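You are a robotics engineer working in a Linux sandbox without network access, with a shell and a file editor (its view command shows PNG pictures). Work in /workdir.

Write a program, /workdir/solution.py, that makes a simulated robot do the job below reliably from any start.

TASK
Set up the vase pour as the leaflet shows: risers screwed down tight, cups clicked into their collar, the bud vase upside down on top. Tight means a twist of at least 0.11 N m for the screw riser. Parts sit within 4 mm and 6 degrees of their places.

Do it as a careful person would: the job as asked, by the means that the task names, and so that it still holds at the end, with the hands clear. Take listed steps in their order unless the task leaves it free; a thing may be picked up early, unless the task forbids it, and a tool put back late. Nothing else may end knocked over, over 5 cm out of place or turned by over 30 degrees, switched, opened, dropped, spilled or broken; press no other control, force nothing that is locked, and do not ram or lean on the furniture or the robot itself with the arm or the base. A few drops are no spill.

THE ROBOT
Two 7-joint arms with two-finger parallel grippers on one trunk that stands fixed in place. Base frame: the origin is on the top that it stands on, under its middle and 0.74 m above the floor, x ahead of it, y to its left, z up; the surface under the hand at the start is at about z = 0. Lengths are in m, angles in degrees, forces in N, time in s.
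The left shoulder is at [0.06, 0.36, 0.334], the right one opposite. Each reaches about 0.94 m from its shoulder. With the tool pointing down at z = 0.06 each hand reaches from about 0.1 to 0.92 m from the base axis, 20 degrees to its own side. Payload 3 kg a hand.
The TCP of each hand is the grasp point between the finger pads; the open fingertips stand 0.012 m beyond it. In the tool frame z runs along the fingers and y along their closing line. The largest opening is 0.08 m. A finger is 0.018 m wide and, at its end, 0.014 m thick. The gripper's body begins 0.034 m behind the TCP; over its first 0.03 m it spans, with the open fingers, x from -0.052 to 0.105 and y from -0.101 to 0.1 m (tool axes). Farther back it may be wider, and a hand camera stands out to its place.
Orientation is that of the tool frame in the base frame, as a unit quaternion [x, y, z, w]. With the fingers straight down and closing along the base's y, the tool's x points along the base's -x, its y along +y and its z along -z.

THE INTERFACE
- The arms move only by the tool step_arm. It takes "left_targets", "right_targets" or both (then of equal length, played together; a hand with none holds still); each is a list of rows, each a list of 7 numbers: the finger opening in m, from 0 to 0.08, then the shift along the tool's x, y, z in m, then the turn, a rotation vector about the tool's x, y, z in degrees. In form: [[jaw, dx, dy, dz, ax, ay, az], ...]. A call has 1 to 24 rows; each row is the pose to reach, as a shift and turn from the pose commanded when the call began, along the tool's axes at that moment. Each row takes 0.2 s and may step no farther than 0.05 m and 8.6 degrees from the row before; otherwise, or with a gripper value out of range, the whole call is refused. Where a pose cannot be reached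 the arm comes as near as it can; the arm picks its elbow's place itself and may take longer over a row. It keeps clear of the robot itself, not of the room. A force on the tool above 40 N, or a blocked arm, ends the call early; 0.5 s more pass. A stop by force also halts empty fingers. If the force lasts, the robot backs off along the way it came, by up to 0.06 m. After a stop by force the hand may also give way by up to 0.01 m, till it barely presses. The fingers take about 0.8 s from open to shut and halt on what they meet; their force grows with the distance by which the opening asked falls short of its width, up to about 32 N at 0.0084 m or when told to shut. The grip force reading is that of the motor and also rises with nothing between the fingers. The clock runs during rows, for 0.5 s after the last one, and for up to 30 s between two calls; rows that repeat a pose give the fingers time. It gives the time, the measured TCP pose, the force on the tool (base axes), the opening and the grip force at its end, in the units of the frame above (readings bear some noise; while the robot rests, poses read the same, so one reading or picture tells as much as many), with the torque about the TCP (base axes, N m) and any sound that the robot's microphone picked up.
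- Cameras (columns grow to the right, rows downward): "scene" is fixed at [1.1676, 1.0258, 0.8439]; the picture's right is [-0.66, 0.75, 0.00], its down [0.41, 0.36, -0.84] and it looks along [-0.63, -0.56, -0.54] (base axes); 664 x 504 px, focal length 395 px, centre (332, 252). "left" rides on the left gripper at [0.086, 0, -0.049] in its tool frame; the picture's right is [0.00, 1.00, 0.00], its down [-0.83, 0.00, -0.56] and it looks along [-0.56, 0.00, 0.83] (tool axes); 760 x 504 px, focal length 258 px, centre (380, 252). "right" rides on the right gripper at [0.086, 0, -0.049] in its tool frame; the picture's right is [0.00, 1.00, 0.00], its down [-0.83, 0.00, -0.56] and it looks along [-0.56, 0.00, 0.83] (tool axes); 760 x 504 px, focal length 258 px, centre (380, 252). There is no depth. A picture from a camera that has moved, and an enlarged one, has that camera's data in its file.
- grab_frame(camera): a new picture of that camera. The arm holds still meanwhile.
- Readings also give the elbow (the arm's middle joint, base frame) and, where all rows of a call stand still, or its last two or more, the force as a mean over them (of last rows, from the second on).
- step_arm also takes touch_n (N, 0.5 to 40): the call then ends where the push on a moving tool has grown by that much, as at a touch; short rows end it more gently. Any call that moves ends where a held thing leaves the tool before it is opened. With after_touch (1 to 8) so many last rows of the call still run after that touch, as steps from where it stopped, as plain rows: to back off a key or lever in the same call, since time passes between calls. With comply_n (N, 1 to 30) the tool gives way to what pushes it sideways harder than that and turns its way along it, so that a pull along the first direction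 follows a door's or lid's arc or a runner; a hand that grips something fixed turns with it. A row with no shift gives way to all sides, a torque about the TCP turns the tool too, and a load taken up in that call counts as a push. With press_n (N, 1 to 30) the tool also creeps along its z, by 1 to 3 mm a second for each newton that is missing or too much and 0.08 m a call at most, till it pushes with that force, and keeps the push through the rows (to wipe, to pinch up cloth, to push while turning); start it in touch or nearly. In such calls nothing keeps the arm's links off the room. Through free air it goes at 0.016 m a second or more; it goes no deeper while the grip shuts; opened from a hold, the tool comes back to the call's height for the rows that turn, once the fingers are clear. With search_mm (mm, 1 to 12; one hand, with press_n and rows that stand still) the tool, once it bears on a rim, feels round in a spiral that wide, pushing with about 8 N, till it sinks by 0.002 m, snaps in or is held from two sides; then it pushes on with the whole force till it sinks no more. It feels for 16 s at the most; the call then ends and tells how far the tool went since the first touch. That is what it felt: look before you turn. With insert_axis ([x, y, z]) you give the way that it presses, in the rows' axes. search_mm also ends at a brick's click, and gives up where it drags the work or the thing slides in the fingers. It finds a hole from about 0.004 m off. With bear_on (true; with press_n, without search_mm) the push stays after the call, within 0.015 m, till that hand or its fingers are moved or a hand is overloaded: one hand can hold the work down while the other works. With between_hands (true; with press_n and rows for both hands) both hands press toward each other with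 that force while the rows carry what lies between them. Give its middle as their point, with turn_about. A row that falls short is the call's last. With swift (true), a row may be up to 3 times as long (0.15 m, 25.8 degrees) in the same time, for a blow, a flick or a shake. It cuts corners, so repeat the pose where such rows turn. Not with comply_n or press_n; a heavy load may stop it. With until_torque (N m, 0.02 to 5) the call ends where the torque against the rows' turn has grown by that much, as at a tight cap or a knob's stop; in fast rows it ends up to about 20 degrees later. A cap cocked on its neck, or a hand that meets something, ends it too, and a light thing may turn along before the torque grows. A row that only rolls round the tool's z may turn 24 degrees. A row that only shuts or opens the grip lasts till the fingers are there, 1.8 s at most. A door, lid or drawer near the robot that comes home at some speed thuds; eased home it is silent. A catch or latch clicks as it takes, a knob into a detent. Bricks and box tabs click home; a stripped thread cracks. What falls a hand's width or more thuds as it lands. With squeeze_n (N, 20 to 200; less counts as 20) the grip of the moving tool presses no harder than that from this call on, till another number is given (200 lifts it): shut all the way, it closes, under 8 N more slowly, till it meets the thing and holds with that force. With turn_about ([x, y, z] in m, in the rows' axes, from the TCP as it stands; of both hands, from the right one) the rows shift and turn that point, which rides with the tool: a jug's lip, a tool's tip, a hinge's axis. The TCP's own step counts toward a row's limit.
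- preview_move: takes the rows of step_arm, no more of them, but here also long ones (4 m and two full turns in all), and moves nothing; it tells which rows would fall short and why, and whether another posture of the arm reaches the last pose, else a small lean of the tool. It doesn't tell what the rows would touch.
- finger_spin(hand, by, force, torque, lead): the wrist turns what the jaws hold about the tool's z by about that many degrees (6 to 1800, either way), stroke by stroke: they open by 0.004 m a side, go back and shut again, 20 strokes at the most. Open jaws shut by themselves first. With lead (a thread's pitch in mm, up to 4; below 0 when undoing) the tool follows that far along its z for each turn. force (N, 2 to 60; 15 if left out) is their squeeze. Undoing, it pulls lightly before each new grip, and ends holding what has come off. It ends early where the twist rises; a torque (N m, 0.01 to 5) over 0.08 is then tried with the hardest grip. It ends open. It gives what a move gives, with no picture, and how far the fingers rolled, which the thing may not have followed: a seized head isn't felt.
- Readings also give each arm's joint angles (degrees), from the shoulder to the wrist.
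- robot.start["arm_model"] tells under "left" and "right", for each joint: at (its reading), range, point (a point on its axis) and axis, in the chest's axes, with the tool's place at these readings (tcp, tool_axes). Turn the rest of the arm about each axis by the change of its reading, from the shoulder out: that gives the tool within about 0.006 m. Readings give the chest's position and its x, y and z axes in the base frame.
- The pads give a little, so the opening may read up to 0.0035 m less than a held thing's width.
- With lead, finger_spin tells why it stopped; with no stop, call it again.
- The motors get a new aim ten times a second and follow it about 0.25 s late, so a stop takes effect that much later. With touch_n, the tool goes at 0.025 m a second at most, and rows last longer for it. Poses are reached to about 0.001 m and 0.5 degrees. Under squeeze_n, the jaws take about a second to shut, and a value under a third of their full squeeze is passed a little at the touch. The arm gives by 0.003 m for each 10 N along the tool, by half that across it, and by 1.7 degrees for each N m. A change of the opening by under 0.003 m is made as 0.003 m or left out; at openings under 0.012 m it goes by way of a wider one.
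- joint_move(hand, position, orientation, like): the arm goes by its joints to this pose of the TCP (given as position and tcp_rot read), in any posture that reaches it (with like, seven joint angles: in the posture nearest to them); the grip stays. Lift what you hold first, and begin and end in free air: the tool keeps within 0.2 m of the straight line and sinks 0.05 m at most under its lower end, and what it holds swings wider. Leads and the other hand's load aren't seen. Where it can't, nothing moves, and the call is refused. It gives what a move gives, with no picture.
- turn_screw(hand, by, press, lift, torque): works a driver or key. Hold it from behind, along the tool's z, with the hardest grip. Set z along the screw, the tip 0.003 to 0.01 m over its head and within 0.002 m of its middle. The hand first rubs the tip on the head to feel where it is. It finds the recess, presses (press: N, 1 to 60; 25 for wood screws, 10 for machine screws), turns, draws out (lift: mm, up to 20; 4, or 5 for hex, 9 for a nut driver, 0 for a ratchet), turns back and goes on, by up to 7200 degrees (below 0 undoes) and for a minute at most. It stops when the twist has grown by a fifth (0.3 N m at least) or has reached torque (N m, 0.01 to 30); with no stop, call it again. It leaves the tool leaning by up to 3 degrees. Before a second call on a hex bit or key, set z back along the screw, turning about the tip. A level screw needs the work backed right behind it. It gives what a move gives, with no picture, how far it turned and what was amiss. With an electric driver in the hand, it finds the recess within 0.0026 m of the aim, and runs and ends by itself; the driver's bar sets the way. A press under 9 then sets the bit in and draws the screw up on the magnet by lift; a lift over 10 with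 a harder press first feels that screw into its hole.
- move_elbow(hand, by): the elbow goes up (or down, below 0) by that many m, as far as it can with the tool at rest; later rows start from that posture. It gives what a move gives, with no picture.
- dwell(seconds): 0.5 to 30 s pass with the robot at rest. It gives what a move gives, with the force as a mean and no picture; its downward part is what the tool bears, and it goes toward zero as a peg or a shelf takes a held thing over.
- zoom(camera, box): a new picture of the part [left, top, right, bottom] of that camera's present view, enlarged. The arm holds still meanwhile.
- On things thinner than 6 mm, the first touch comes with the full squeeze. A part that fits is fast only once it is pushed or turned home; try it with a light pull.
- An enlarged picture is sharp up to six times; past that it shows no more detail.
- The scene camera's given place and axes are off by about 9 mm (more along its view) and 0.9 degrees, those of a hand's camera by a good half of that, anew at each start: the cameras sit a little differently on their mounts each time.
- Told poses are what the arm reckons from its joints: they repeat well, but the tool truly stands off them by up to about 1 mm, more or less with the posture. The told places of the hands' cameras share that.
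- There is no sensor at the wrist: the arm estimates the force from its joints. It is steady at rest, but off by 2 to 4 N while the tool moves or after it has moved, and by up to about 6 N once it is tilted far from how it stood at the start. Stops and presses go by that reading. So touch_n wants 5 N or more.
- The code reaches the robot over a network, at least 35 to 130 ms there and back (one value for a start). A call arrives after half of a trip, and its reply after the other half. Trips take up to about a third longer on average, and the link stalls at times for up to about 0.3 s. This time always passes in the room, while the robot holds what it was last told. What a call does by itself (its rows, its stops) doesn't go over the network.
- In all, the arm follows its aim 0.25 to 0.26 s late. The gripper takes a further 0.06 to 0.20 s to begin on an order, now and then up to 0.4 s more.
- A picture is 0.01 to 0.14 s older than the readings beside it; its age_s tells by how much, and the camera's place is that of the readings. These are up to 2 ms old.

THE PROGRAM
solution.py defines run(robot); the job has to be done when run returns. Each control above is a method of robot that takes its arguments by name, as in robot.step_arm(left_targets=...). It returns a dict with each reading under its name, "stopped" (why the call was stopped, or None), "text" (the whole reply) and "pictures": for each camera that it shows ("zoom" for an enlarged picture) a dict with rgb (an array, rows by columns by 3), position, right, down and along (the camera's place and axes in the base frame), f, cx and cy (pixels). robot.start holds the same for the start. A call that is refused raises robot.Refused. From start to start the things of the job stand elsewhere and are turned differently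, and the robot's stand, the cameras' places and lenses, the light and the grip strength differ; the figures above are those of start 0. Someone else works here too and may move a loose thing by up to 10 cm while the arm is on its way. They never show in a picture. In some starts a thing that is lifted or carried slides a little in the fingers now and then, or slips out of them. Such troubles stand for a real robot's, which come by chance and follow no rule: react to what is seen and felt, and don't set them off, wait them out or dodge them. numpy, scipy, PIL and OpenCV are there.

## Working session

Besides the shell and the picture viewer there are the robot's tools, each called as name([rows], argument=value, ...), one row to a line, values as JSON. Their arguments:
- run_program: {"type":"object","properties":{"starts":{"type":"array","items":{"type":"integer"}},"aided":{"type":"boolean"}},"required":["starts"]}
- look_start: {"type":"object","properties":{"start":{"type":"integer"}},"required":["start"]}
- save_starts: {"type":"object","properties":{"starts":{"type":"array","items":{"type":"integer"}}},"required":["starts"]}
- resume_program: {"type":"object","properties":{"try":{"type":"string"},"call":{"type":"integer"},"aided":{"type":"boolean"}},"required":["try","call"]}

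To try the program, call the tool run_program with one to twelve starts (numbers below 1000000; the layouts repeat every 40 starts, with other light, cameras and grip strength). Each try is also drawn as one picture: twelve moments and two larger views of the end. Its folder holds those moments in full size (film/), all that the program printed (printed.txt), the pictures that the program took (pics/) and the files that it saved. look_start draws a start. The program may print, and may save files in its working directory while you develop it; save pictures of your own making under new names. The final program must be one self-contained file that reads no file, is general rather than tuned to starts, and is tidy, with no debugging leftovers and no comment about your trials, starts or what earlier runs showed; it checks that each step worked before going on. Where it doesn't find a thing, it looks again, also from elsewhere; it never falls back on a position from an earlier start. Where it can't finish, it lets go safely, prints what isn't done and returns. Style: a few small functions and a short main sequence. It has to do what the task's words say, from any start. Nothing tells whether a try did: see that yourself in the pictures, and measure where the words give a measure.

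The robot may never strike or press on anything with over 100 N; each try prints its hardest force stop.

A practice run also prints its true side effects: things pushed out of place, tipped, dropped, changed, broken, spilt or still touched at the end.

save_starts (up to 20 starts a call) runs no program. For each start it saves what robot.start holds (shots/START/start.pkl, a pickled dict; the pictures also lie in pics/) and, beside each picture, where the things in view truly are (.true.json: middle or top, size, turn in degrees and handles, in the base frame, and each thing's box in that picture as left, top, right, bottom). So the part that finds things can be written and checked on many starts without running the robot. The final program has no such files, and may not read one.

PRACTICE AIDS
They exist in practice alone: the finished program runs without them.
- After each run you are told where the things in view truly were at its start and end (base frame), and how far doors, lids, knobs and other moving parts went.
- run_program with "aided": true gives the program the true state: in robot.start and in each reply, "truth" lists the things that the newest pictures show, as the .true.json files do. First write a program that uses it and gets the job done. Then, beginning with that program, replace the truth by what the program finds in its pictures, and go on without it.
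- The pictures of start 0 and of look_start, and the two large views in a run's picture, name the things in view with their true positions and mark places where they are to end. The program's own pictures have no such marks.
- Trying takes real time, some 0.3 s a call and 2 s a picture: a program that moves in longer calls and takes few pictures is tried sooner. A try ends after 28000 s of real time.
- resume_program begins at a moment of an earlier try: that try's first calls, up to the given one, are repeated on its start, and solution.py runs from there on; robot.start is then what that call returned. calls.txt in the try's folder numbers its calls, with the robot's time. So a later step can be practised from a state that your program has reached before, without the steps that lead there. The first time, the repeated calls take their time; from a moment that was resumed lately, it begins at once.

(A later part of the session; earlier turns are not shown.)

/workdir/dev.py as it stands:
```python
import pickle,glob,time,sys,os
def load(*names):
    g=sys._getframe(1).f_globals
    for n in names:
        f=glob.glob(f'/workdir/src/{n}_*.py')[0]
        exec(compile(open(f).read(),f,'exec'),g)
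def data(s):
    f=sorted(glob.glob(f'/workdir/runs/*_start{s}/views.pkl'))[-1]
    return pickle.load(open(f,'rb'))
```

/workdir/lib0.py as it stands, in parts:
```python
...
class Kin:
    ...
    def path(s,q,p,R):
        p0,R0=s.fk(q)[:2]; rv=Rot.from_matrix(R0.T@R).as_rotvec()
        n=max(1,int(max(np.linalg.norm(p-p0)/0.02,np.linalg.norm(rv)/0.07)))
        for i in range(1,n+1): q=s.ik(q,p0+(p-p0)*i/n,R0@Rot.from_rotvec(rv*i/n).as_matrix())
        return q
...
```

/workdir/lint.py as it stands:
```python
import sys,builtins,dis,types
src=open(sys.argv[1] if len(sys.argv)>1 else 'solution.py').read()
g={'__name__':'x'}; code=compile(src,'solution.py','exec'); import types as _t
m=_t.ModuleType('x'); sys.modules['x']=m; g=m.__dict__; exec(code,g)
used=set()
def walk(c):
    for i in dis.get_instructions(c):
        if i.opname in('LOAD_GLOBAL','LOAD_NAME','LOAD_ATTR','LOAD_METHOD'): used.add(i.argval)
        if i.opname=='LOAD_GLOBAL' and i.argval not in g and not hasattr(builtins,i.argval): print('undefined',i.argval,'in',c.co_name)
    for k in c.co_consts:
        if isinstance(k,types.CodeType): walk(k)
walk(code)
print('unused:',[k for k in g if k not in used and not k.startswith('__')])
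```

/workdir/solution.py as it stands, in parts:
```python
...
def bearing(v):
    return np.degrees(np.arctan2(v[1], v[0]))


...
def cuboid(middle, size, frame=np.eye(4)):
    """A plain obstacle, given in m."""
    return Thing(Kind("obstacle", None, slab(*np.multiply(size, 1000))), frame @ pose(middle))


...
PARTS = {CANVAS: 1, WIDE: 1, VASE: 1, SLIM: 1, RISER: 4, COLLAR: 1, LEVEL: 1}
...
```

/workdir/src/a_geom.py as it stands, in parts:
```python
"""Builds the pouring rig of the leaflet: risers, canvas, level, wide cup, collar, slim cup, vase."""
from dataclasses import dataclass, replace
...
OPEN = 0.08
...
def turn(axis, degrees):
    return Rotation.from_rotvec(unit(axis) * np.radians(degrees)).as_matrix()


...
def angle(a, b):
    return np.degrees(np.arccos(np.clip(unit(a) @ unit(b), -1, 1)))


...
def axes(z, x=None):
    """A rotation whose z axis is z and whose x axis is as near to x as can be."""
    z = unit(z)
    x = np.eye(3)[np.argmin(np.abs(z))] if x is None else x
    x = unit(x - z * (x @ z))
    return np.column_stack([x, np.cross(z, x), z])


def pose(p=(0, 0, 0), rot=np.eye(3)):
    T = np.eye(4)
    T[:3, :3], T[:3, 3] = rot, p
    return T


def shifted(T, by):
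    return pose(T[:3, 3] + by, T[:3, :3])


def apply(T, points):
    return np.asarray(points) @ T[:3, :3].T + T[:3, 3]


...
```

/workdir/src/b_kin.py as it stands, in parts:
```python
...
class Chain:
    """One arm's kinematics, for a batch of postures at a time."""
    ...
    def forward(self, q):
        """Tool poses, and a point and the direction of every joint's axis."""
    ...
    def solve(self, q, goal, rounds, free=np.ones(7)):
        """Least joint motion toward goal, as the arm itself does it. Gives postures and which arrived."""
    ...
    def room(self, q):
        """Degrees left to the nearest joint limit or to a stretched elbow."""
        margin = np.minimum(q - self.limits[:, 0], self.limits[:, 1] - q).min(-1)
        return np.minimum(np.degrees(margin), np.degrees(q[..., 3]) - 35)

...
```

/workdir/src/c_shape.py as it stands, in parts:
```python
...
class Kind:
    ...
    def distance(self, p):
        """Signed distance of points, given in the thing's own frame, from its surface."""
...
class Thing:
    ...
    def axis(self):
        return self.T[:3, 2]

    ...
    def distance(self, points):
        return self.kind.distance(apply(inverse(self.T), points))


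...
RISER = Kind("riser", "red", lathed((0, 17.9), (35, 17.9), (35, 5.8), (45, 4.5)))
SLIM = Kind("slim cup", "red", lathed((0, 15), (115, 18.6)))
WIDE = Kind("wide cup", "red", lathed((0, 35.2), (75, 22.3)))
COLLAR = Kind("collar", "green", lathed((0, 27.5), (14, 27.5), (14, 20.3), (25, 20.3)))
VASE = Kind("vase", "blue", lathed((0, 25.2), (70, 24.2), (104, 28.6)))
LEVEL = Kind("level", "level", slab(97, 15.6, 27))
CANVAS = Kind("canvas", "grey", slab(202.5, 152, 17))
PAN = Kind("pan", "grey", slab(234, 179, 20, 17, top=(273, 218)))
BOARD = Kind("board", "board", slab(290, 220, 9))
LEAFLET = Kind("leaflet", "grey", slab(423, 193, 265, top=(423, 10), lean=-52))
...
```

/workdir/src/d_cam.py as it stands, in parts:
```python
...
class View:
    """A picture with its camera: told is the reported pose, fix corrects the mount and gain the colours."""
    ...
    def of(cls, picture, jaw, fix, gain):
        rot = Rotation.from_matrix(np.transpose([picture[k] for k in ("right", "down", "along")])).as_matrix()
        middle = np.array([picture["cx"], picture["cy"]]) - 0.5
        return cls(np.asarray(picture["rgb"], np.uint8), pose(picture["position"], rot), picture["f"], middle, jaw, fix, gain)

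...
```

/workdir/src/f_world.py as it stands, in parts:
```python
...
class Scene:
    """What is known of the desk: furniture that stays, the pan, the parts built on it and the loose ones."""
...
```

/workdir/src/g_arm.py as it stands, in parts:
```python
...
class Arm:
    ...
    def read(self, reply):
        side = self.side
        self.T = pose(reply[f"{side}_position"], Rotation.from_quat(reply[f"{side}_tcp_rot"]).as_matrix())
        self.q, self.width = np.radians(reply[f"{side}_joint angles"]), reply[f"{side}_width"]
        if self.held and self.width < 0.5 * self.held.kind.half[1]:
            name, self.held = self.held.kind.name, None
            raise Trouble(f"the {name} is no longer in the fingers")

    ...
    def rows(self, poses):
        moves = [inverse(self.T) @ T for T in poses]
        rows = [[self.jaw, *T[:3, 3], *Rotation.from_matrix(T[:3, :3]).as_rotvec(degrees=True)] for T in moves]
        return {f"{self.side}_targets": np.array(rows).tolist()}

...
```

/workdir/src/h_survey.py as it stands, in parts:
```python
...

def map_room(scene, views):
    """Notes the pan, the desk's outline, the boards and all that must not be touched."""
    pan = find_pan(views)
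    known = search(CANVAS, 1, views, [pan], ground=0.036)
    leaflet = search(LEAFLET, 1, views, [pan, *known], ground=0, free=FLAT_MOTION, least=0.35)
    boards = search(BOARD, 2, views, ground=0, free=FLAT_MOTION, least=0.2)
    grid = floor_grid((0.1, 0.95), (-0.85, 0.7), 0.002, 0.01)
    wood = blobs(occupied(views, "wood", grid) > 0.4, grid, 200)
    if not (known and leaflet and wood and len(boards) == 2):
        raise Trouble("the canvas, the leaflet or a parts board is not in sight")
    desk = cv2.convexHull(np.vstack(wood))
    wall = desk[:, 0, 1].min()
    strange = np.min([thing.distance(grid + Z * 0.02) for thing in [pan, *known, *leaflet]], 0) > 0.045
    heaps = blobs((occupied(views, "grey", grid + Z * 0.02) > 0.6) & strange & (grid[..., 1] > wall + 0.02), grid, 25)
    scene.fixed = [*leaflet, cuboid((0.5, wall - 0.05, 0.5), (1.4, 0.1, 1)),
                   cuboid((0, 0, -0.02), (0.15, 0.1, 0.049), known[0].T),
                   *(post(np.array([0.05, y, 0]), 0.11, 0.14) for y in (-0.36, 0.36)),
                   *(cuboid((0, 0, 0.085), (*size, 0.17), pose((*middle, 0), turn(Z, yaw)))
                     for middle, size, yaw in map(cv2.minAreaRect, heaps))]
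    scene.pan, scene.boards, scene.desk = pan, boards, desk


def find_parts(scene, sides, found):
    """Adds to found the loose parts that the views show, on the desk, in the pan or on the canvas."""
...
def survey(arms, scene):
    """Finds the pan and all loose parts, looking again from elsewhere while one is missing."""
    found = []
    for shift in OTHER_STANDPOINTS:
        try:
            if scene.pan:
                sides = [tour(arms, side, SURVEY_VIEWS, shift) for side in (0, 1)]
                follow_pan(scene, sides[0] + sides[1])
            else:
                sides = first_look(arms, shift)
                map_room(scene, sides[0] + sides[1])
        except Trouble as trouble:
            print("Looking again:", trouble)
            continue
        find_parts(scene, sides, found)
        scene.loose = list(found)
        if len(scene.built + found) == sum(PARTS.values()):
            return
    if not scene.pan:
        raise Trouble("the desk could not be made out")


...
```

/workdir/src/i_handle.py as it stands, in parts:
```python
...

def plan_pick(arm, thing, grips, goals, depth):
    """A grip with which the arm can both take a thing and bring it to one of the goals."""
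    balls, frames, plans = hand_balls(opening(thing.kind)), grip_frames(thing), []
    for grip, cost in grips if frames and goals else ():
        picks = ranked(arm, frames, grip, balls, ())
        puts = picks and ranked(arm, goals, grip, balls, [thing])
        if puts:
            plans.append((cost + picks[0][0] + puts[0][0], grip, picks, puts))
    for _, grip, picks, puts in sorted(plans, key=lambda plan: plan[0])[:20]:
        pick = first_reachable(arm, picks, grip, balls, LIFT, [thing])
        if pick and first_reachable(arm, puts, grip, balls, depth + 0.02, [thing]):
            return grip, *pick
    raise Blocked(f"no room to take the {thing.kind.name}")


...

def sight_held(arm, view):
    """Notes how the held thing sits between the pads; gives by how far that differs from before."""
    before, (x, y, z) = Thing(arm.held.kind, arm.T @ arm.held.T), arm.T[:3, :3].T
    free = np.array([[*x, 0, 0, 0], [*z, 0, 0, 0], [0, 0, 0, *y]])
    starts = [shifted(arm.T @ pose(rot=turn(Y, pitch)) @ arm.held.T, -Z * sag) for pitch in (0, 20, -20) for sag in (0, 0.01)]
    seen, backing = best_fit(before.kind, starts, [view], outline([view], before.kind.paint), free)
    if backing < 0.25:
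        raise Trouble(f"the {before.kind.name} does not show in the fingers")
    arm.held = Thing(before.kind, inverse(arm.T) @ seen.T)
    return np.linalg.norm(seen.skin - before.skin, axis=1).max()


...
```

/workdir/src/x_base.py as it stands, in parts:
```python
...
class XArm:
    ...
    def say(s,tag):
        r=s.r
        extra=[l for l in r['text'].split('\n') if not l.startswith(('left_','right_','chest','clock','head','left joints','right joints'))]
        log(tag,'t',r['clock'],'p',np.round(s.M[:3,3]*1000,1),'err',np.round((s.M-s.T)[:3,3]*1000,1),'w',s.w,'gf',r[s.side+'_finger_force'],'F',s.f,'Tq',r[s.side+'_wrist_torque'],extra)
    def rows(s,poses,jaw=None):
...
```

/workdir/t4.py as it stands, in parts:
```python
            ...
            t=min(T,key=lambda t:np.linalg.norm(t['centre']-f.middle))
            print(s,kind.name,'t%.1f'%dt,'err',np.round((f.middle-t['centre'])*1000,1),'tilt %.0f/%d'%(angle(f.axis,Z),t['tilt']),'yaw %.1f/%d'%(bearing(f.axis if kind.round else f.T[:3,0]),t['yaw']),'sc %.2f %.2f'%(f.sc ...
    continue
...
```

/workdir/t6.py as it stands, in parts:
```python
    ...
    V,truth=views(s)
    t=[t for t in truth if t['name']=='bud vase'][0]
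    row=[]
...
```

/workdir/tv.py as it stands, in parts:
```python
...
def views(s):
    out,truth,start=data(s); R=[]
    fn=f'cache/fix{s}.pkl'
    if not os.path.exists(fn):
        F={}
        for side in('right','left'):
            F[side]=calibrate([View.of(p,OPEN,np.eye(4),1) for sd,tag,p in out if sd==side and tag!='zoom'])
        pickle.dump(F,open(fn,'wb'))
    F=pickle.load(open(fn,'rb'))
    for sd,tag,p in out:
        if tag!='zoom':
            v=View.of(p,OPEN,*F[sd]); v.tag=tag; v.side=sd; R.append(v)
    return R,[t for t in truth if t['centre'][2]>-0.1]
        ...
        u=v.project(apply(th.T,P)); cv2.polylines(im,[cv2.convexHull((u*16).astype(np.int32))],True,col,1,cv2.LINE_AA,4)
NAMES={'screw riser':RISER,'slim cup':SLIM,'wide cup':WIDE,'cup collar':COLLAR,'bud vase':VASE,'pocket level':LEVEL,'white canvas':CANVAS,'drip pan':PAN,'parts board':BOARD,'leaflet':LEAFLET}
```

```bash
cd /workdir; cat > mock.py <<'E'
import sys,pickle,time,os,glob,types,traceback
m=types.ModuleType('sol'); sys.modules['sol']=m; G=m.__dict__
for f in sorted(glob.glob('/workdir/src/[a-w]_*.py')): exec(compile(open(f).read(),f,'exec'),G)
globals().update({k:v for k,v in G.items() if not k.startswith('__')})
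from dev import data
KINDS={k.name:k for k in(RISER,SLIM,WIDE,COLLAR,VASE,LEVEL,CANVAS,PAN,BOARD,LEAFLET)}
NAMES={'screw riser':RISER,'slim cup':SLIM,'wide cup':WIDE,'cup collar':COLLAR,'bud vase':VASE,'pocket level':LEVEL,'white canvas':CANVAS}
def get_scene(s):
    fn=f'cache/scene{s}.pkl'
    if os.path.exists(fn): return pickle.load(open(fn,'rb'))
    out,truth,start=data(s); F=pickle.load(open(f'cache/fix{s}.pkl','rb'))
    sides=[[View.of(p,OPEN,*F[sd]) for sd,tag,p in out if sd==side and (tag=='sur' or (s<12 and tag=='cal' and False))] for side in('right','left')]
    sc=Scene()
    try: map_room(sc,sides[0]+sides[1])
    except Trouble as e:
        print(s,'map_room',e,'-> all views'); map_room(sc,[View.of(p,OPEN,*F[sd]) for sd,tag,p in out if tag!='zoom'])
    found=[]; find_parts(sc,sides,found)
    for t in truth:
        k=NAMES.get(t['name'])
        if k and not any(f.kind is k and np.linalg.norm(f.middle-t['centre'])<0.008 for f in found):
            print(s,'from truth',t['name'],t['centre'],t['tilt'])
            if k is VASE: found=[f for f in found if f.kind is not k]
            found.append(Thing(k,pose(t['centre'],axes(turn(Z,t['yaw']-90)@turn(Y,t['tilt'])@Z))))
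    for f in found:
        if abs(f.axis[2])>0.99: f.T=pose(f.middle,axes(Z*f.axis[2],f.T[:3,0]))
    sc.loose=found
    pickle.dump(sc,open(fn,'wb')); return pickle.load(open(fn,'rb'))
class Refused(Exception): pass
class Robot:
    Refused=Refused
    def __init__(s,start):
        s.start=start; s.K={k:Chain(start,k) for k in('left','right')}; s.q={k:np.radians(start[k+'_joint angles']) for k in s.K}; s.w={k:0.08 for k in s.K}; s.t=0; s.n=0; s.pics=0
        s.start=dict(start,**s.reply())
    def T(s,k): return s.K[k].forward(s.q[k][None])[0][0]
    def reply(s,**kw):
        r={'stopped':None,'text':'','clock':s.t}
        for k in s.K:
            T=s.T(k); r.update({k+'_position':T[:3,3],k+'_tcp_rot':Rotation.from_matrix(T[:3,:3]).as_quat(),k+'_joint angles':np.degrees(s.q[k]),k+'_width':s.w[k],k+'_force':[0,0,0],k+'_mean force':[0,0,0],k+'_wrist_torque':[0,0,0]})
        return dict(r,**kw)
    def step_arm(s,left_targets=None,right_targets=None,**kw):
        for k,rows in(('left',left_targets),('right',right_targets)):
            if rows:
                assert len(rows)<=24
                T0=s.T(k); P=[T0@pose(r[1:4],Rotation.from_rotvec(r[4:],degrees=True).as_matrix()) for r in rows]
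                for A,B in zip([T0]+P,P):
                    assert np.linalg.norm((A-B)[:3,3])<=0.05 and Rotation.from_matrix(A[:3,:3].T@B[:3,:3]).magnitude()<=np.radians(8.6)
                    q,ok=s.K[k].solve(s.q[k][None],B,12); s.q[k]=q[0]
                    if not ok[0] or s.K[k].room(q[0])<0: print('   !! row not reached',k,s.K[k].room(q[0]))
                jaw=rows[-1][0]
                if jaw==0 and s.w[k]>0.062 or jaw==0 and not s.arms[k].held:
                    T=s.T(k); ys=np.arange(0.045,0,-0.0002); w=0
                    for th in s.scene.loose:
                        d=th.distance(apply(T,ys[:,None,None]*Y+np.outer((-0.006,0.003,0.012),Z))).min(1)
                        if (d<0).any(): w=max(w,2*ys[(d<0).argmax()])
                    if not s.arms[k].held: s.w[k]=w
                elif jaw>0: s.w[k]=jaw
                n=len(rows)
        s.t+=0.6+0.2*n; s.n+=1; return s.reply()
    def joint_move(s,hand,position,orientation,like):
        q,ok=s.K[hand].solve(np.radians(like)[None],pose(position,Rotation.from_quat(orientation).as_matrix()),12); assert ok[0]
        s.q[hand]=q[0]; s.t+=2.2; s.n+=1; return s.reply()
    def finger_spin(s,hand,**kw):
        s.t+=165; s.w[hand]=0.055
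        th=min(s.scene.loose,key=lambda t:np.linalg.norm(t.middle-s.T(hand)[:3,3])); th.T=shifted(th.T,-0.008*Z)
        return s.reply(text='twist',stopped='the twist at the wrist rose',**{'fingers rolled':2100})
    def dwell(s,seconds): s.t+=seconds; return s.reply()
def trial(s,verbose=False):
    sc0=get_scene(s); _,_,start=data(s); R=Robot(start); R.arms={}
    def survey(arms,scene):
        for a in arms: R.arms[a.side]=a
        R.scene=scene
        if not scene.pan:
            scene.__dict__.update(sc0.__dict__)
            for t in [*scene.loose,scene.pan,*scene.boards]: t.kind=KINDS[t.kind.name]
    G['survey']=survey
    def look(self): R.pics+=1; return None
    G['Arm'].look=look; G['vacated']=lambda *a:False; G['sight_held']=lambda *a:0; G['follow_pan']=lambda *a:None
    G['refit']=lambda th,v:(th,1); G['vial_up']=lambda *a:True
    if verbose:
        if 'pp0' not in G: G['pp0']=G['plan_pick']
        def pp(arm,thing,grips,goals,depth):
            t=time.time(); r=G['pp0'](arm,thing,grips,goals,depth); T=r[1]@r[0]
            print('   pick',arm.side,thing.kind.name,np.round(thing.middle,3),'tilt %.0f'%angle(thing.axis,Z),'tool tilt %.0f'%angle(T[:3,2],-Z),'cam z %.2f'%T[2,0],'pitch %.0f'%angle(r[0][:3,2],-Z),'t %.1f'%(time.time()-t)); return r
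        G['plan_pick']=pp
    t=time.time(); G['run'](R); print(s,'sim %.0f s, calls %d, pics %d, cpu %.0f'%(R.t,R.n,R.pics,time.time()-t),'built',len(R.scene.built),flush=True)
if __name__=='__main__':
    for s in [a for a in sys.argv[1:] if a!='-v']:
        try: trial(int(s),'-v' in sys.argv)
        except Exception: traceback.print_exc()
E
python3 mock.py 14 -v
```

```text
   pick right riser [ 0.533 -0.313  0.026] tilt 91 tool tilt 24 cam z -0.41 pitch 67 t 0.4
   pick right riser [ 0.54  -0.325  0.03 ] tilt 0 tool tilt 0 cam z -0.00 pitch 0 t 0.1
   pick right riser [ 0.628 -0.439  0.026] tilt 86 tool tilt 19 cam z -0.32 pitch 67 t 0.8
   pick right riser [ 0.555 -0.52   0.021] tilt 0 tool tilt 0 cam z 0.00 pitch 0 t 0.1
   pick right riser [ 0.63  -0.298  0.026] tilt 86 tool tilt 41 cam z 0.66 pitch 45 t 0.4
   pick right riser [ 0.585 -0.265  0.03 ] tilt 0 tool tilt 0 cam z -0.00 pitch 0 t 0.1
   pick right riser [ 0.624 -0.368  0.027] tilt 86 tool tilt 34 cam z -0.56 pitch 53 t 0.7
   pick right riser [ 0.63 -0.37  0.03] tilt 0 tool tilt 0 cam z -0.00 pitch 0 t 0.1
14 sim 955 s, calls 181, pics 52, cpu 6 built 4
```

```bash
cd /workdir; cat > src/x_dev.py <<'E'


# ---- development logging
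import pickle, time, base64, traceback, builtins
LOGF = open('log.txt', 'w'); DEV = dict(truth=[], clock=0, n=0, views=[], arms=None)
def log(*a):
    builtins.print('%d|%.0f' % (DEV['n'], DEV['clock']), *a, file=LOGF, flush=True)
def print(*a):
    log('PRINT', *a)
    if str(a[0]).startswith('Not'): builtins.print(*a)
TN = {'riser': 'screw riser', 'slim cup': 'slim cup', 'wide cup': 'wide cup', 'collar': 'cup collar', 'vase': 'bud vase', 'level': 'pocket level', 'canvas': 'white canvas', 'pan': 'drip pan'}
def mm(v): return '[' + ' '.join('%.1f' % (x * 1000) for x in v) + ']'
def versus(th):
    s = '%s %s tilt %.1f yaw %.1f' % (th.kind.name, mm(th.middle), angle(th.axis, Z), bearing(th.axis if th.kind.round else th.T[:3, 0]))
    T = [t for t in DEV['truth'] if t['name'] == TN.get(th.kind.name)]
    if T:
        t = min(T, key=lambda t: np.linalg.norm(t['centre'] - th.middle))
        s += ' | err %s tilt %s yaw %s' % (mm(th.middle - t['centre'] + (0.004 * Z if th.kind is PAN else 0)), t['tilt'], t['yaw'])
    return s
def wrapfn(owner, name, after):
    inner = owner[name] if isinstance(owner, dict) else getattr(owner, name)
    def outer(*a, **k):
        r = inner(*a, **k); after(r, *a, **k); return r
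    owner.__setitem__(name, outer) if isinstance(owner, dict) else setattr(owner, name, outer)
class Spy:
    def __init__(s, robot): s.robot = robot; s.start = robot.start; s.Refused = robot.Refused
    def __getattr__(s, name):
        def f(**k):
            DEV['n'] += 1
            try: r = getattr(s.robot, name)(**k)
            except s.Refused as e:
                log('  REFUSED', name, e); raise
            DEV['clock'] = r.get('clock', DEV['clock'])
            if r.get('truth') and name == 'grab_frame': DEV['truth'] = r['truth']
            if name != 'grab_frame':
                sides = [x for x in ('right', 'left') if x + '_targets' in k or k.get('hand') == x]
                extra = [l for l in r['text'].split('\n') if l and not l.startswith(('left_', 'right_', 'chest', 'clock', 'head', 'left joints', 'right joints'))]
                opt = {a: b for a, b in k.items() if a not in ('left_targets', 'right_targets', 'hand', 'position', 'orientation', 'like', 'insert_axis')}
                log('  ', name, opt or '', *('%s %s w%.1f F%s Tz%s' % (x[0], mm(r[x + '_position']), r[x + '_width'] * 1000, r[x + '_force'], r[x + '_wrist_torque'][2]) for x in sides), extra or '')
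            return r
        return f
G = globals()
wrapfn(G, 'refit', lambda r, th, v: log('refit', versus(r[0]), 'sup %.2f' % r[1], 'moved', mm(r[0].middle - th.middle)))
wrapfn(G, 'plan_pick', lambda r, arm, th, *a: log('plan', arm.side, th.kind.name, 'tool tilt %.0f cam z %.2f pitch %.0f at %s' % (angle((r[1] @ r[0])[:3, 2], -Z), (r[1] @ r[0])[2, 0], angle(r[0][:3, 2], -Z), mm((r[1] @ r[0])[:3, 3]))))
wrapfn(G, 'sight_held', lambda r, arm, v: log('held', 'changed %.1f' % (r * 1000), 'in tool', mm(arm.held.middle), 'pitch %.1f' % np.degrees(np.arctan2(arm.held.axis[0], -arm.held.axis[2])), versus(Thing(arm.held.kind, arm.T @ arm.held.T))))
wrapfn(G, 'lower', lambda r, *a, **k: log('lowered, above goal %.1f' % (r * 1000)))
wrapfn(G, 'survey', lambda r, arms, sc: log('survey', *('\n     ' + versus(t) for t in [sc.pan, *sc.loose])))
def save_state(arms, scene, tag):
    def tt(t): return (t.kind.name, t.T, t.kind.half)
    st = dict(cam=[(a.fix, a.gain) for a in arms], pan=scene.pan.T, desk=scene.desk, **{k: [tt(t) for t in getattr(scene, k)] for k in ('fixed', 'boards', 'built', 'loose')})
    pickle.dump(st, open('state_%s_call%d.pkl' % (tag, DEV['n']), 'wb'))
def load_state(arms, scene, blob):
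    st = pickle.loads(base64.b64decode(blob)); K = {k.name: k for k in (*PARTS, PAN, BOARD, LEAFLET)}
    for a, (f, g) in zip(arms, st['cam']): a.fix, a.gain = f, g; a.jaw = OPEN if a.width > 0.078 else a.width
    scene.pan, scene.desk = Thing(PAN, st['pan']), st['desk']
    for k in ('fixed', 'boards', 'built', 'loose'):
        setattr(scene, k, [Thing(K[n], T) if n in K else cuboid((0, 0, 0), 2 * h, T) for n, T, h in st[k]])
_attempt, _run = attempt, run
def attempt(step, arms, scene, *a):
    k = DEV['k'] = DEV.get('k', -1) + 1
    if STATE and k == 0: load_state(arms, scene, STATE)
    if not FIRST <= k <= LAST or k in SKIP: return
    log('=== STEP', k, step.__name__, 'cpu %.0f' % time.process_time())
    _attempt(step, arms, scene, *a); save_state(arms, scene, k)
def run(robot):
    try: _run(Spy(robot))
    except Exception:
        log(traceback.format_exc()); raise
    log('END cpu %.0f' % time.process_time())
E
cat > build.py <<'E'
# usage: build.py final | build.py [first last [statefile]] [skip=..]
import sys,glob,base64,subprocess
src=''.join(open(f).read() for f in sorted(glob.glob('/workdir/src/[a-w]_*.py')))
a=[x for x in sys.argv[1:] if '=' not in x]; o=dict(x.split('=') for x in sys.argv[1:] if '=' in x)
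if a[:1]!=['final']:
    first,last=(int(a[0]),int(a[1])) if a else (0,99)
    state=base64.b64encode(open(a[2],'rb').read()).decode() if len(a)>2 else ''
    src+=open('/workdir/src/x_dev.py').read()+f"FIRST, LAST, SKIP, STATE = {first}, {last}, [{o.get('skip','')}], {state!r}\n"
    if 'extra' in o: src+=open(o['extra']).read()
open('/workdir/solution.py','w').write(src)
subprocess.run('cd /tmp; python3 /workdir/lint.py /workdir/solution.py',shell=True)
E
python3 build.py 0 1
```

```text
unused: ['move_together']
```

run_program(starts=[0,14], aided=true)

```text
start 0: the program ran to its end; ended at 479 s after 306 calls; force stops 0; side effects: none; picture: runs/015_start0/film.png
truly, at the start (base frame, m): drip pan middle [0.529, 0.01, 0.014], turned -153.0 degrees; white canvas middle [0.583, 0.303, 0.045], turned 88.0 degrees; pocket level middle [0.6, -0.212, 0.023], turned -173.0 degrees; wide cup middle [0.395, 0.333, 0.047], turned -55.0 degrees; bud vase middle [0.377, 0.509, 0.027], turned -168.0 degrees; screw riser middle [0.679, -0.376, 0.026], turned -74.0 degrees; screw riser middle [0.662, -0.277, 0.026], turned 133.0 degrees; screw riser middle [0.571, -0.392, 0.026], turned 23.0 degrees; screw riser middle [0.591, -0.274, 0.026], turned 149.0 degrees; cup collar middle [0.472, -0.364, 0.022], turned 97.0 degrees; slim cup middle [0.511, -0.241, 0.026], turned 176.0 degrees; parts board middle [0.54, -0.295, 0.005], turned 97.0 degrees; parts board middle [0.533, 0.305, 0.025], turned 88.0 degrees; paint-stained t-shirt middle [0.29, -0.535, 0.054], its own corners (two of the hem, then the upper outer ends) [[0.269, -0.629, 0.002], [0.273, -0.592, 0.001], [0.368, -0.634, 0.021], [0.306, -0.63, 0.002]], the middle of its top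 edge [0.289, -0.486, 0.099], 12% lying open
truly, at the end (base frame, m): drip pan middle [0.529, 0.01, 0.014], turned -153.0 degrees; white canvas middle [0.583, 0.303, 0.045], turned 88.0 degrees; pocket level middle [0.6, -0.212, 0.023], turned -173.0 degrees; wide cup middle [0.395, 0.333, 0.047], turned -55.0 degrees; bud vase middle [0.377, 0.509, 0.027], turned -168.0 degrees; screw riser middle [0.63, -0.505, 0.017], turned -121.0 degrees; screw riser middle [0.662, -0.277, 0.026], turned 133.0 degrees; screw riser middle [0.571, -0.392, 0.026], turned 23.0 degrees; screw riser middle [0.591, -0.274, 0.026], turned 149.0 degrees; cup collar middle [0.472, -0.364, 0.022], turned 97.0 degrees; slim cup middle [0.511, -0.241, 0.026], turned 176.0 degrees; paint-stained t-shirt middle [0.29, -0.535, 0.054], its own corners (two of the hem, then the upper outer ends) [[0.269, -0.629, 0.002], [0.273, -0.592, 0.001], [0.368, -0.634, 0.021], [0.306, -0.63, 0.002]], the middle of its top edge [0.289, -0.486, 0.099], 12% lying open; parts board middle [0.533, 0.305, 0.025], turned 88.0 degrees; parts board middle [0.54, -0.295, 0.005], turned 97.0 degrees
Not done (it failed too often): screw a riser down; screw a riser down; screw a riser down; screw a riser down

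start 14: the program ran to its end; ended at 256 s after 167 calls; force stops 0; side effects: none; picture: runs/015_start14/film.png
truly, at the start (base frame, m): drip pan middle [0.591, -0.036, 0.014], turned 0.0 degrees; white canvas middle [0.638, 0.252, 0.045], turned 91.0 degrees; pocket level middle [0.698, -0.222, 0.023], turned 157.0 degrees; wide cup middle [0.448, 0.195, 0.047], turned -146.0 degrees; bud vase middle [0.479, 0.356, 0.061], turned -46.0 degrees; screw riser middle [0.625, -0.367, 0.026], turned 176.0 degrees; screw riser middle [0.631, -0.298, 0.026], turned 120.0 degrees; screw riser middle [0.629, -0.437, 0.026], turned 125.0 degrees; screw riser middle [0.534, -0.312, 0.026], turned -111.0 degrees; cup collar middle [0.491, -0.413, 0.022], turned -17.0 degrees; slim cup middle [0.497, -0.221, 0.026], turned 165.0 degrees; parts board middle [0.58, -0.33, 0.005], turned 90.0 degrees; leaflet middle [0.26, -0.137, 0.133], turned 103.0 degrees; parts board middle [0.588, 0.251, 0.025], turned 91.0 degrees; paint-stained t-shirt middle [0.34, -0.585, 0.054], its own corners (two of the hem, then the upper outer ends) [[0.319, -0.679, 0.002], [0.323, -0.642, 0.001], [0.418, -0.683, 0.021], [0.356, -0.68, 0.002]], the middle of its top edge [0.339, -0.536, 0.099], 12% lying open
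truly, at the end (base frame, m): drip pan middle [0.591, -0.036, 0.014], turned 0.0 degrees; white canvas middle [0.638, 0.252, 0.045], turned 91.0 degrees; pocket level middle [0.698, -0.222, 0.023], turned 157.0 degrees; wide cup middle [0.448, 0.195, 0.047], turned -146.0 degrees; bud vase middle [0.479, 0.356, 0.061], turned -46.0 degrees; screw riser middle [0.625, -0.367, 0.026], turned 176.0 degrees; screw riser middle [0.631, -0.298, 0.026], turned 120.0 degrees; screw riser middle [0.629, -0.437, 0.026], turned 125.0 degrees; screw riser middle [0.534, -0.312, 0.026], turned -111.0 degrees; cup collar middle [0.491, -0.413, 0.022], turned -17.0 degrees; slim cup middle [0.497, -0.221, 0.026], turned 165.0 degrees; paint-stained t-shirt middle [0.34, -0.585, 0.054], its own corners (two of the hem, then the upper outer ends) [[0.319, -0.679, 0.002], [0.323, -0.642, 0.001], [0.418, -0.683, 0.021], [0.356, -0.68, 0.002]], the middle of its top edge [0.339, -0.536, 0.099], 12% lying open; parts board middle [0.58, -0.33, 0.005], turned 90.0 degrees; parts board middle [0.588, 0.251, 0.025], turned 91.0 degrees; leaflet middle [0.26, -0.137, 0.133], turned 103.0 degrees
Not done (it failed too often): screw a riser down; screw a riser down; screw a riser down; screw a riser down
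```

```bash
cd /workdir; d=$(ls -d runs/*_start0 | tail -1); ls $d; grep -v joint_move $d/log.txt | cut -c1-230
```

```text
calls.txt
film
film.png
log.txt
pics
printed.txt
solution.py
state_0_call58.pkl
0|0 === STEP 0 outer cpu 0
58|100 refit pan [528.9 11.4 10.0] tilt 0.0 yaw -153.5 | err [-0.1 1.4 0.0] tilt 0 yaw -153.0 sup 0.80 moved [0.2 0.3 0.0]
58|100 survey 
     pan [528.9 11.4 10.0] tilt 0.0 yaw -153.5 | err [-0.1 1.4 0.0] tilt 0 yaw -153.0 
     canvas [583.5 304.1 45.5] tilt 0.7 yaw 88.1 | err [0.5 1.1 0.5] tilt 0 yaw 88.0 
     wide cup [394.3 334.2 45.8] tilt 0.5 yaw -71.8 | err [-0.7 1.2 -1.2] tilt 0 yaw -55.0 
     slim cup [511.5 -240.2 26.8] tilt 88.6 yaw 85.7 | err [0.5 0.8 0.8] tilt 89 yaw 176.0 
     riser [571.1 -393.2 27.5] tilt 91.7 yaw -66.7 | err [0.1 -1.2 1.5] tilt 90 yaw 23.0 
     riser [591.7 -273.8 27.5] tilt 87.5 yaw 59.4 | err [0.7 0.2 1.5] tilt 90 yaw 149.0 
     riser [679.3 -376.4 27.5] tilt 90.5 yaw -163.6 | err [0.3 -0.4 1.5] tilt 90 yaw -74.0 
     riser [662.7 -276.3 28.3] tilt 86.4 yaw 43.8 | err [0.7 0.7 2.3] tilt 90 yaw 133.0 
     collar [471.9 -363.9 22.7] tilt 5.6 yaw -148.1 | err [-0.1 0.1 0.7] tilt 0 yaw 97.0 
     level [600.0 -212.7 25.3] tilt 3.8 yaw 7.0 | err [0.0 -0.7 2.3] tilt 0 yaw -173.0 
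     vase [389.1 469.5 64.9] tilt 5.3 yaw 23.0 | err [12.1 -39.5 37.9] tilt 88 yaw -168.0
58|100 === STEP 1 fit_riser cpu 32
63|109 refit riser [679.1 -376.3 28.1] tilt 90.4 yaw -163.8 | err [0.1 -0.3 2.1] tilt 90 yaw -74.0 sup 0.83 moved [-0.2 0.1 0.6]
63|109 plan right riser tool tilt 38 cam z 0.61 pitch 53 at [677.8 -376.7 30.5]
64|110    step_arm  r [795.3 -350.4 152.5] w50.9 F[0.3, -0.8, -0.4] Tz0.1 
67|116    step_arm  r [642.1 -386.7 78.5] w50.9 F[-1.4, 1.7, 2.4] Tz-0.01 
69|119    step_arm {'touch_n': 8} r [677.6 -376.2 29.4] w50.9 F[-2.6, 2.3, 1.6] Tz-0.02 
70|121    step_arm {'squeeze_n': 200} r [677.5 -376.7 29.5] w35.3 F[-2.1, 2.3, 1.3] Tz-0.07 
71|122    step_arm  r [677.4 -376.8 69.9] w35.3 F[-2.5, 2.4, 0.3] Tz-0.17 
71|122 PRINT Trying again: no free way for the right arm
72|123    step_arm  r [677.4 -376.8 109.3] w35.3 F[-1.2, 2.0, -0.3] Tz-0.1 
73|124    step_arm  r [677.0 -376.8 140.5] w35.3 F[-2.6, 2.2, -0.7] Tz-0.11 
78|136    step_arm  r [629.3 -504.6 40.1] w35.3 F[-1.9, 1.3, 1.0] Tz0.17 
79|136 held changed 1.3 in tool [-1.0 0.0 3.2] pitch -53.7 riser [630.3 -505.2 36.9] tilt 91.2 yaw 150.1 | err [0.3 0.8 0.9] tilt 90 yaw -120.0
80|137    step_arm  r [629.2 -504.8 26.3] w35.3 F[-2.0, 1.6, 2.2] Tz0.08 
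81|138    step_arm {'touch_n': 5} r [629.0 -504.5 22.7] w35.3 F[-0.8, 0.9, 1.9] Tz0.13 
82|140    step_arm {'touch_n': 5} r [628.6 -504.3 21.3] w35.3 F[-0.4, 1.8, 2.0] Tz0.1 ["stopped in row 4 (right hand): the force on the tool changed by as much as was asked; the commanded pose now lies on the row's line, as far al
82|140 lowered, above goal 0.6
83|141    step_arm  r [628.6 -504.3 21.2] w51.3 F[-0.3, 1.7, 1.5] Tz0.11 
84|142    step_arm  r [597.6 -486.7 68.9] w51.3 F[-0.6, 0.8, 0.5] Tz-0.03 
85|144    step_arm  r [597.4 -485.8 69.1] w80.2 F[-1.0, -0.1, 1.0] Tz0.09 
86|145    step_arm  r [597.4 -485.9 100.2] w80.2 F[0.2, 0.4, 0.6] Tz0.11 
104|169 refit pan [528.8 11.2 10.0] tilt 0.0 yaw -153.5 | err [-0.2 1.2 0.0] tilt 0 yaw -153.0 sup 0.82 moved [-0.1 -0.3 0.0]
122|196 refit pan [528.8 11.4 10.0] tilt 0.0 yaw -153.4 | err [-0.2 1.4 0.0] tilt 0 yaw -153.0 sup 0.80 moved [-0.0 0.2 0.0]
122|196 survey 
     pan [528.8 11.4 10.0] tilt 0.0 yaw -153.4 | err [-0.2 1.4 0.0] tilt 0 yaw -153.0 
     canvas [583.6 304.2 45.7] tilt 0.7 yaw 88.1 | err [0.6 1.2 0.7] tilt 0 yaw 88.0 
     wide cup [394.2 334.3 45.9] tilt 0.5 yaw -87.9 | err [-0.8 1.3 -1.1] tilt 0 yaw -55.0 
     slim cup [511.5 -240.1 26.4] tilt 88.5 yaw 85.6 | err [0.5 0.9 0.4] tilt 89 yaw 176.0 
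     riser [571.0 -393.1 27.1] tilt 91.0 yaw -67.2 | err [0.0 -1.1 1.1] tilt 90 yaw 23.0 
     riser [591.6 -274.0 26.7] tilt 90.8 yaw 59.3 | err [0.6 0.0 0.7] tilt 90 yaw 149.0 
     riser [662.7 -276.2 27.8] tilt 86.2 yaw 44.1 | err [0.7 0.8 1.8] tilt 90 yaw 133.0 
     riser [629.7 -504.2 19.4] tilt 84.1 yaw 147.9 | err [-0.3 0.8 2.4] tilt 90 yaw -121.0 
     collar [471.9 -364.0 22.4] tilt 6.0 yaw -130.1 | err [-0.1 -0.0 0.4] tilt 0 yaw 97.0 
     level [600.6 -212.4 24.9] tilt 4.3 yaw 7.1 | err [0.6 -0.4 1.9] tilt 0 yaw -173.0 
     vase [387.2 468.5 65.3] tilt 2.9 yaw 22.0 | err [10.2 -40.5 38.3] tilt 88 yaw -168.0
128|209 refit riser [630.2 -504.7 19.7] tilt 92.4 yaw 147.9 | err [0.2 0.3 2.7] tilt 90 yaw -121.0 sup 0.68 moved [0.5 -0.5 0.4]
128|209 plan right riser tool tilt 47 cam z 0.74 pitch 45 at [628.7 -503.8 21.8]
129|211    step_arm  r [806.3 -500.1 273.8] w50.9 F[0.1, -1.4, -0.7] Tz0.15 
129|211 PRINT Trying again: no free way for the right arm
130|212    step_arm  r [806.3 -500.1 273.8] w80.2 F[0.1, -1.4, -0.8] Tz0.15 
147|232 refit pan [528.6 11.3 10.0] tilt 0.0 yaw -153.5 | err [-0.4 1.3 0.0] tilt 0 yaw -153.0 sup 0.83 moved [-0.1 -0.1 0.0]
165|261 refit pan [528.8 11.4 10.0] tilt 0.0 yaw -153.4 | err [-0.2 1.4 0.0] tilt 0 yaw -153.0 sup 0.80 moved [0.2 0.1 0.0]
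165|261 survey 
     pan [528.8 11.4 10.0] tilt 0.0 yaw -153.4 | err [-0.2 1.4 0.0] tilt 0 yaw -153.0 
     canvas [583.5 304.3 45.2] tilt 0.6 yaw 88.1 | err [0.5 1.3 0.2] tilt 0 yaw 88.0 
     wide cup [393.9 334.3 45.4] tilt 0.6 yaw -68.6 | err [-1.1 1.3 -1.6] tilt 0 yaw -55.0 
     slim cup [511.6 -240.1 26.6] tilt 88.9 yaw 85.7 | err [0.6 0.9 0.6] tilt 89 yaw 176.0 
     riser [571.2 -393.2 27.3] tilt 90.7 yaw -66.9 | err [0.2 -1.2 1.3] tilt 90 yaw 23.0 
     riser [591.7 -274.0 27.2] tilt 89.9 yaw 59.0 | err [0.7 -0.0 1.2] tilt 90 yaw 149.0 
     riser [662.8 -276.3 28.1] tilt 86.0 yaw 43.7 | err [0.8 0.7 2.1] tilt 90 yaw 133.0 
     riser [629.8 -504.1 19.9] tilt 84.6 yaw 148.6 | err [-0.2 0.9 2.9] tilt 90 yaw -121.0 
     collar [472.0 -364.0 22.6] tilt 5.3 yaw -135.6 | err [0.0 -0.0 0.6] tilt 0 yaw 97.0 
     level [600.3 -212.5 25.1] tilt 4.4 yaw 7.1 | err [0.3 -0.5 2.1] tilt 0 yaw -173.0 
     vase [385.0 469.3 64.2] tilt 0.3 yaw -164.8 | err [8.0 -39.7 37.2] tilt 88 yaw -168.0
171|273 refit riser [629.6 -504.7 19.3] tilt 93.2 yaw 148.3 | err [-0.4 0.3 2.3] tilt 90 yaw -121.0 sup 0.65 moved [-0.2 -0.6 -0.6]
171|273 plan right riser tool tilt 48 cam z 0.75 pitch 45 at [628.1 -503.8 21.3]
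172|275    step_arm  r [807.4 -500.0 274.5] w50.9 F[0.3, -1.5, 0.7] Tz0.01 
172|275 PRINT Trying again: no free way for the right arm
173|276    step_arm  r [807.4 -500.0 274.4] w80.2 F[0.3, -1.5, 0.7] Tz0.0 
191|298 refit pan [528.9 11.0 10.0] tilt 0.0 yaw -153.5 | err [-0.1 1.0 0.0] tilt 0 yaw -153.0 sup 0.83 moved [0.1 -0.4 0.0]
209|327 refit pan [528.8 11.4 10.0] tilt 0.0 yaw -153.4 | err [-0.2 1.4 0.0] tilt 0 yaw -153.0 sup 0.81 moved [-0.2 0.5 0.0]
209|327 survey 
     pan [528.8 11.4 10.0] tilt 0.0 yaw -153.4 | err [-0.2 1.4 0.0] tilt 0 yaw -153.0 
     canvas [583.6 304.2 45.5] tilt 0.7 yaw 88.2 | err [0.6 1.2 0.5] tilt 0 yaw 88.0 
     wide cup [394.2 334.4 45.6] tilt 0.5 yaw -73.6 | err [-0.8 1.4 -1.4] tilt 0 yaw -55.0 
     slim cup [511.5 -240.2 26.6] tilt 88.9 yaw 85.7 | err [0.5 0.8 0.6] tilt 89 yaw 176.0 
     riser [571.1 -393.4 27.4] tilt 90.1 yaw -67.5 | err [0.1 -1.4 1.4] tilt 90 yaw 23.0 
     riser [591.6 -274.1 27.5] tilt 87.3 yaw 59.7 | err [0.6 -0.1 1.5] tilt 90 yaw 149.0 
     riser [662.7 -276.4 27.9] tilt 86.5 yaw 43.5 | err [0.7 0.6 1.9] tilt 90 yaw 133.0 
     riser [629.7 -504.0 19.9] tilt 84.8 yaw 148.3 | err [-0.3 1.0 2.9] tilt 90 yaw -121.0 
     collar [471.8 -364.1 22.5] tilt 4.4 yaw -145.3 | err [-0.2 -0.1 0.5] tilt 0 yaw 97.0 
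     level [600.3 -212.7 25.1] tilt 4.2 yaw 7.2 | err [0.3 -0.7 2.1] tilt 0 yaw -173.0 
     vase [389.8 468.2 65.7] tilt 6.0 yaw 11.4 | err [12.8 -40.8 38.7] tilt 88 yaw -168.0
215|338 refit riser [630.0 -504.8 19.9] tilt 94.4 yaw 148.8 | err [-0.0 0.2 2.9] tilt 90 yaw -121.0 sup 0.66 moved [0.2 -0.8 -0.0]
215|338 plan right riser tool tilt 49 cam z 0.76 pitch 45 at [628.4 -503.9 21.9]
216|340    step_arm  r [806.1 -500.4 274.7] w50.9 F[0.8, -0.5, 0.8] Tz0.04 
216|340 PRINT Trying again: no free way for the right arm
217|342    step_arm  r [806.1 -500.4 274.7] w80.2 F[0.8, -0.5, 0.8] Tz0.04 
235|365 refit pan [528.8 11.2 10.0] tilt 0.0 yaw -153.5 | err [-0.2 1.2 0.0] tilt 0 yaw -153.0 sup 0.84 moved [0.0 -0.2 0.0]
253|394 refit pan [528.8 11.5 10.0] tilt 0.0 yaw -153.4 | err [-0.2 1.5 0.0] tilt 0 yaw -153.0 sup 0.80 moved [-0.0 0.3 0.0]
253|394 survey 
     pan [528.8 11.5 10.0] tilt 0.0 yaw -153.4 | err [-0.2 1.5 0.0] tilt 0 yaw -153.0 
     canvas [583.5 304.1 45.6] tilt 0.7 yaw 88.1 | err [0.5 1.1 0.6] tilt 0 yaw 88.0 
     wide cup [394.2 334.2 45.8] tilt 0.5 yaw -64.3 | err [-0.8 1.2 -1.2] tilt 0 yaw -55.0 
     slim cup [511.7 -240.1 27.0] tilt 88.7 yaw 85.7 | err [0.7 0.9 1.0] tilt 89 yaw 176.0 
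     riser [571.3 -393.1 27.6] tilt 90.8 yaw -66.6 | err [0.3 -1.1 1.6] tilt 90 yaw 23.0 
     riser [591.8 -273.8 27.8] tilt 87.4 yaw 59.5 | err [0.8 0.2 1.8] tilt 90 yaw 149.0 
     riser [662.8 -276.2 28.3] tilt 86.7 yaw 43.3 | err [0.8 0.8 2.3] tilt 90 yaw 133.0 
     riser [629.8 -504.0 19.8] tilt 85.8 yaw 148.6 | err [-0.2 1.0 2.8] tilt 90 yaw -121.0 
     collar [472.1 -363.9 22.7] tilt 4.4 yaw -142.3 | err [0.1 0.1 0.7] tilt 0 yaw 97.0 
     level [600.3 -212.6 25.5] tilt 4.3 yaw 7.1 | err [0.3 -0.6 2.5] tilt 0 yaw -173.0 
     vase [388.6 468.8 65.2] tilt 4.6 yaw 24.0 | err [11.6 -40.2 38.2] tilt 88 yaw -168.0
259|405 refit riser [630.1 -504.7 20.2] tilt 92.5 yaw 148.9 | err [0.1 0.3 3.2] tilt 90 yaw -121.0 sup 0.66 moved [0.3 -0.7 0.4]
259|405 plan right riser tool tilt 47 cam z 0.74 pitch 45 at [628.7 -503.8 22.3]
260|407    step_arm  r [806.7 -500.1 274.4] w50.9 F[0.0, -0.4, 0.9] Tz0.03 
260|407 PRINT Trying again: no free way for the right arm
261|409    step_arm  r [806.7 -500.1 274.4] w80.2 F[0.1, -0.4, 1.0] Tz0.02 
279|431 refit pan [528.9 11.2 10.0] tilt 0.0 yaw -153.5 | err [-0.1 1.2 0.0] tilt 0 yaw -153.0 sup 0.84 moved [0.1 -0.3 0.0]
297|459 refit pan [528.8 11.5 10.0] tilt 0.0 yaw -153.4 | err [-0.2 1.5 0.0] tilt 0 yaw -153.0 sup 0.79 moved [-0.0 0.2 0.0]
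297|459 survey 
     pan [528.8 11.5 10.0] tilt 0.0 yaw -153.4 | err [-0.2 1.5 0.0] tilt 0 yaw -153.0 
     canvas [583.6 304.2 45.6] tilt 0.7 yaw 88.1 | err [0.6 1.2 0.6] tilt 0 yaw 88.0 
     wide cup [394.3 334.3 45.7] tilt 0.6 yaw -76.7 | err [-0.7 1.3 -1.3] tilt 0 yaw -55.0 
     slim cup [511.6 -240.0 26.5] tilt 88.6 yaw 85.7 | err [0.6 1.0 0.5] tilt 89 yaw 176.0 
     riser [571.2 -393.1 27.1] tilt 91.3 yaw -66.9 | err [0.2 -1.1 1.1] tilt 90 yaw 23.0 
     riser [591.8 -273.7 27.2] tilt 86.9 yaw 60.0 | err [0.8 0.3 1.2] tilt 90 yaw 149.0 
     riser [662.9 -276.2 27.7] tilt 86.5 yaw 43.5 | err [0.9 0.8 1.7] tilt 90 yaw 133.0 
     riser [629.9 -504.3 19.2] tilt 85.3 yaw 148.2 | err [-0.1 0.7 2.2] tilt 90 yaw -121.0 
     collar [472.0 -363.7 22.6] tilt 4.1 yaw -149.1 | err [0.0 0.3 0.6] tilt 0 yaw 97.0 
     level [600.3 -212.5 25.1] tilt 3.9 yaw 7.0 | err [0.3 -0.5 2.1] tilt 0 yaw -173.0 
     vase [387.0 464.2 67.8] tilt 166.6 yaw 110.4 | err [10.0 -44.8 40.8] tilt 88 yaw -168.0
303|472 refit riser [629.9 -504.7 19.6] tilt 93.0 yaw 148.2 | err [-0.1 0.3 2.6] tilt 90 yaw -121.0 sup 0.68 moved [0.0 -0.4 0.3]
303|472 plan right riser tool tilt 48 cam z 0.74 pitch 45 at [628.4 -503.8 21.6]
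304|474    step_arm  r [806.5 -500.1 274.1] w50.9 F[-0.9, -2.3, 1.3] Tz-0.04 
304|474 PRINT Trying again: no free way for the right arm
304|474 PRINT Not done (it failed too often): screw a riser down; screw a riser down; screw a riser down; screw a riser down
306|479 END cpu 91
```

```bash
cd /workdir; grep -v "joint_move\|^     " runs/015_start14/log.txt | cut -c1-150 | head -8; cat > t7.py <<'E'
exec(open('mock.py').read().split("if __name__")[0])
for s in (0,14):
    st=pickle.load(open(glob.glob(f'runs/015_start{s}/state_0*')[0],'rb'))
    for n,T,h in st['fixed']: print(n,np.round(T[:3,3],3),np.round(h,3),round(bearing(T[:3,0])))
    print(st['desk'][:,0].round(2).tolist())
E
python3 t7.py
```

```text
0|0 === STEP 0 outer cpu 0
40|60 survey 
40|60 === STEP 1 fit_riser cpu 26
45|82 refit riser [533.8 -312.3 26.1] tilt 88.6 yaw 159.2 | err [-0.2 -0.3 0.1] tilt 90 yaw -111.0 sup 0.80 moved [-0.2 0.3 0.1]
45|82 plan right riser tool tilt 36 cam z -0.59 pitch 53 at [527.9 -310.1 28.7]
46|85    step_arm  r [598.7 -212.6 150.9] w51.0 F[0.0, 2.6, -2.1] Tz0.15 
46|85 PRINT Trying again: no free way for the right arm
47|86    step_arm  r [598.6 -212.6 150.8] w80.0 F[0.0, 2.6, -2.1] Tz0.15 
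leaflet [0.189 0.039 0.132] [0.212 0.096 0.132] -98
obstacle [ 0.5  -0.68  0.5 ] [0.7  0.05 0.5 ] 0
obstacle [0.583 0.304 0.026] [0.075 0.05  0.024] 88
obstacle [ 0.05 -0.36  0.07] [0.11 0.11 0.07] 0
obstacle [0.05 0.36 0.07] [0.11 0.11 0.07] 0
obstacle [ 0.305 -0.515  0.085] [0.105 0.085 0.085] 0
obstacle [0.255 0.595 0.085] [0.095 0.045 0.085] 90
obstacle [0.385 0.525 0.085] [0.055 0.025 0.085] 90
obstacle [ 0.84  -0.545  0.085] [0.055 0.1   0.085] 90
[[0.7400000095367432, 0.5899999737739563], [0.7300000190734863, 0.6100000143051147], [0.30000001192092896, 0.6100000143051147], [0.1899999976158142, 0.47999998927116394], [0.1899999976158142, -0.41999998688697815], [0.4300000071525574, -0.6299999952316284], [0.7300000190734863, -0.6299999952316284], [0.7400000095367432, 0.17000000178813934]]
leaflet [ 0.26  -0.136  0.132] [0.212 0.096 0.132] -77
obstacle [ 0.5  -0.73  0.5 ] [0.7  0.05 0.5 ] 0
obstacle [0.636 0.25  0.029] [0.075 0.05  0.024] 91
obstacle [ 0.05 -0.36  0.07] [0.11 0.11 0.07] 0
obstacle [0.05 0.36 0.07] [0.11 0.11 0.07] 0
obstacle [ 0.33  -0.57   0.085] [0.08  0.13  0.085] 90
obstacle [0.275 0.57  0.085] [0.12  0.065 0.085] 90
obstacle [ 0.865 -0.575  0.085] [0.075 0.055 0.085] 0
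[[0.7799999713897705, 0.5600000023841858], [0.3499999940395355, 0.5600000023841858], [0.1899999976158142, 0.4300000071525574], [0.18000000715255737, 0.30000001192092896], [0.18000000715255737, -0.5400000214576721], [0.47999998927116394, -0.6800000071525574], [0.7599999904632568, -0.6800000071525574], [0.7799999713897705, -0.6700000166893005]]
```

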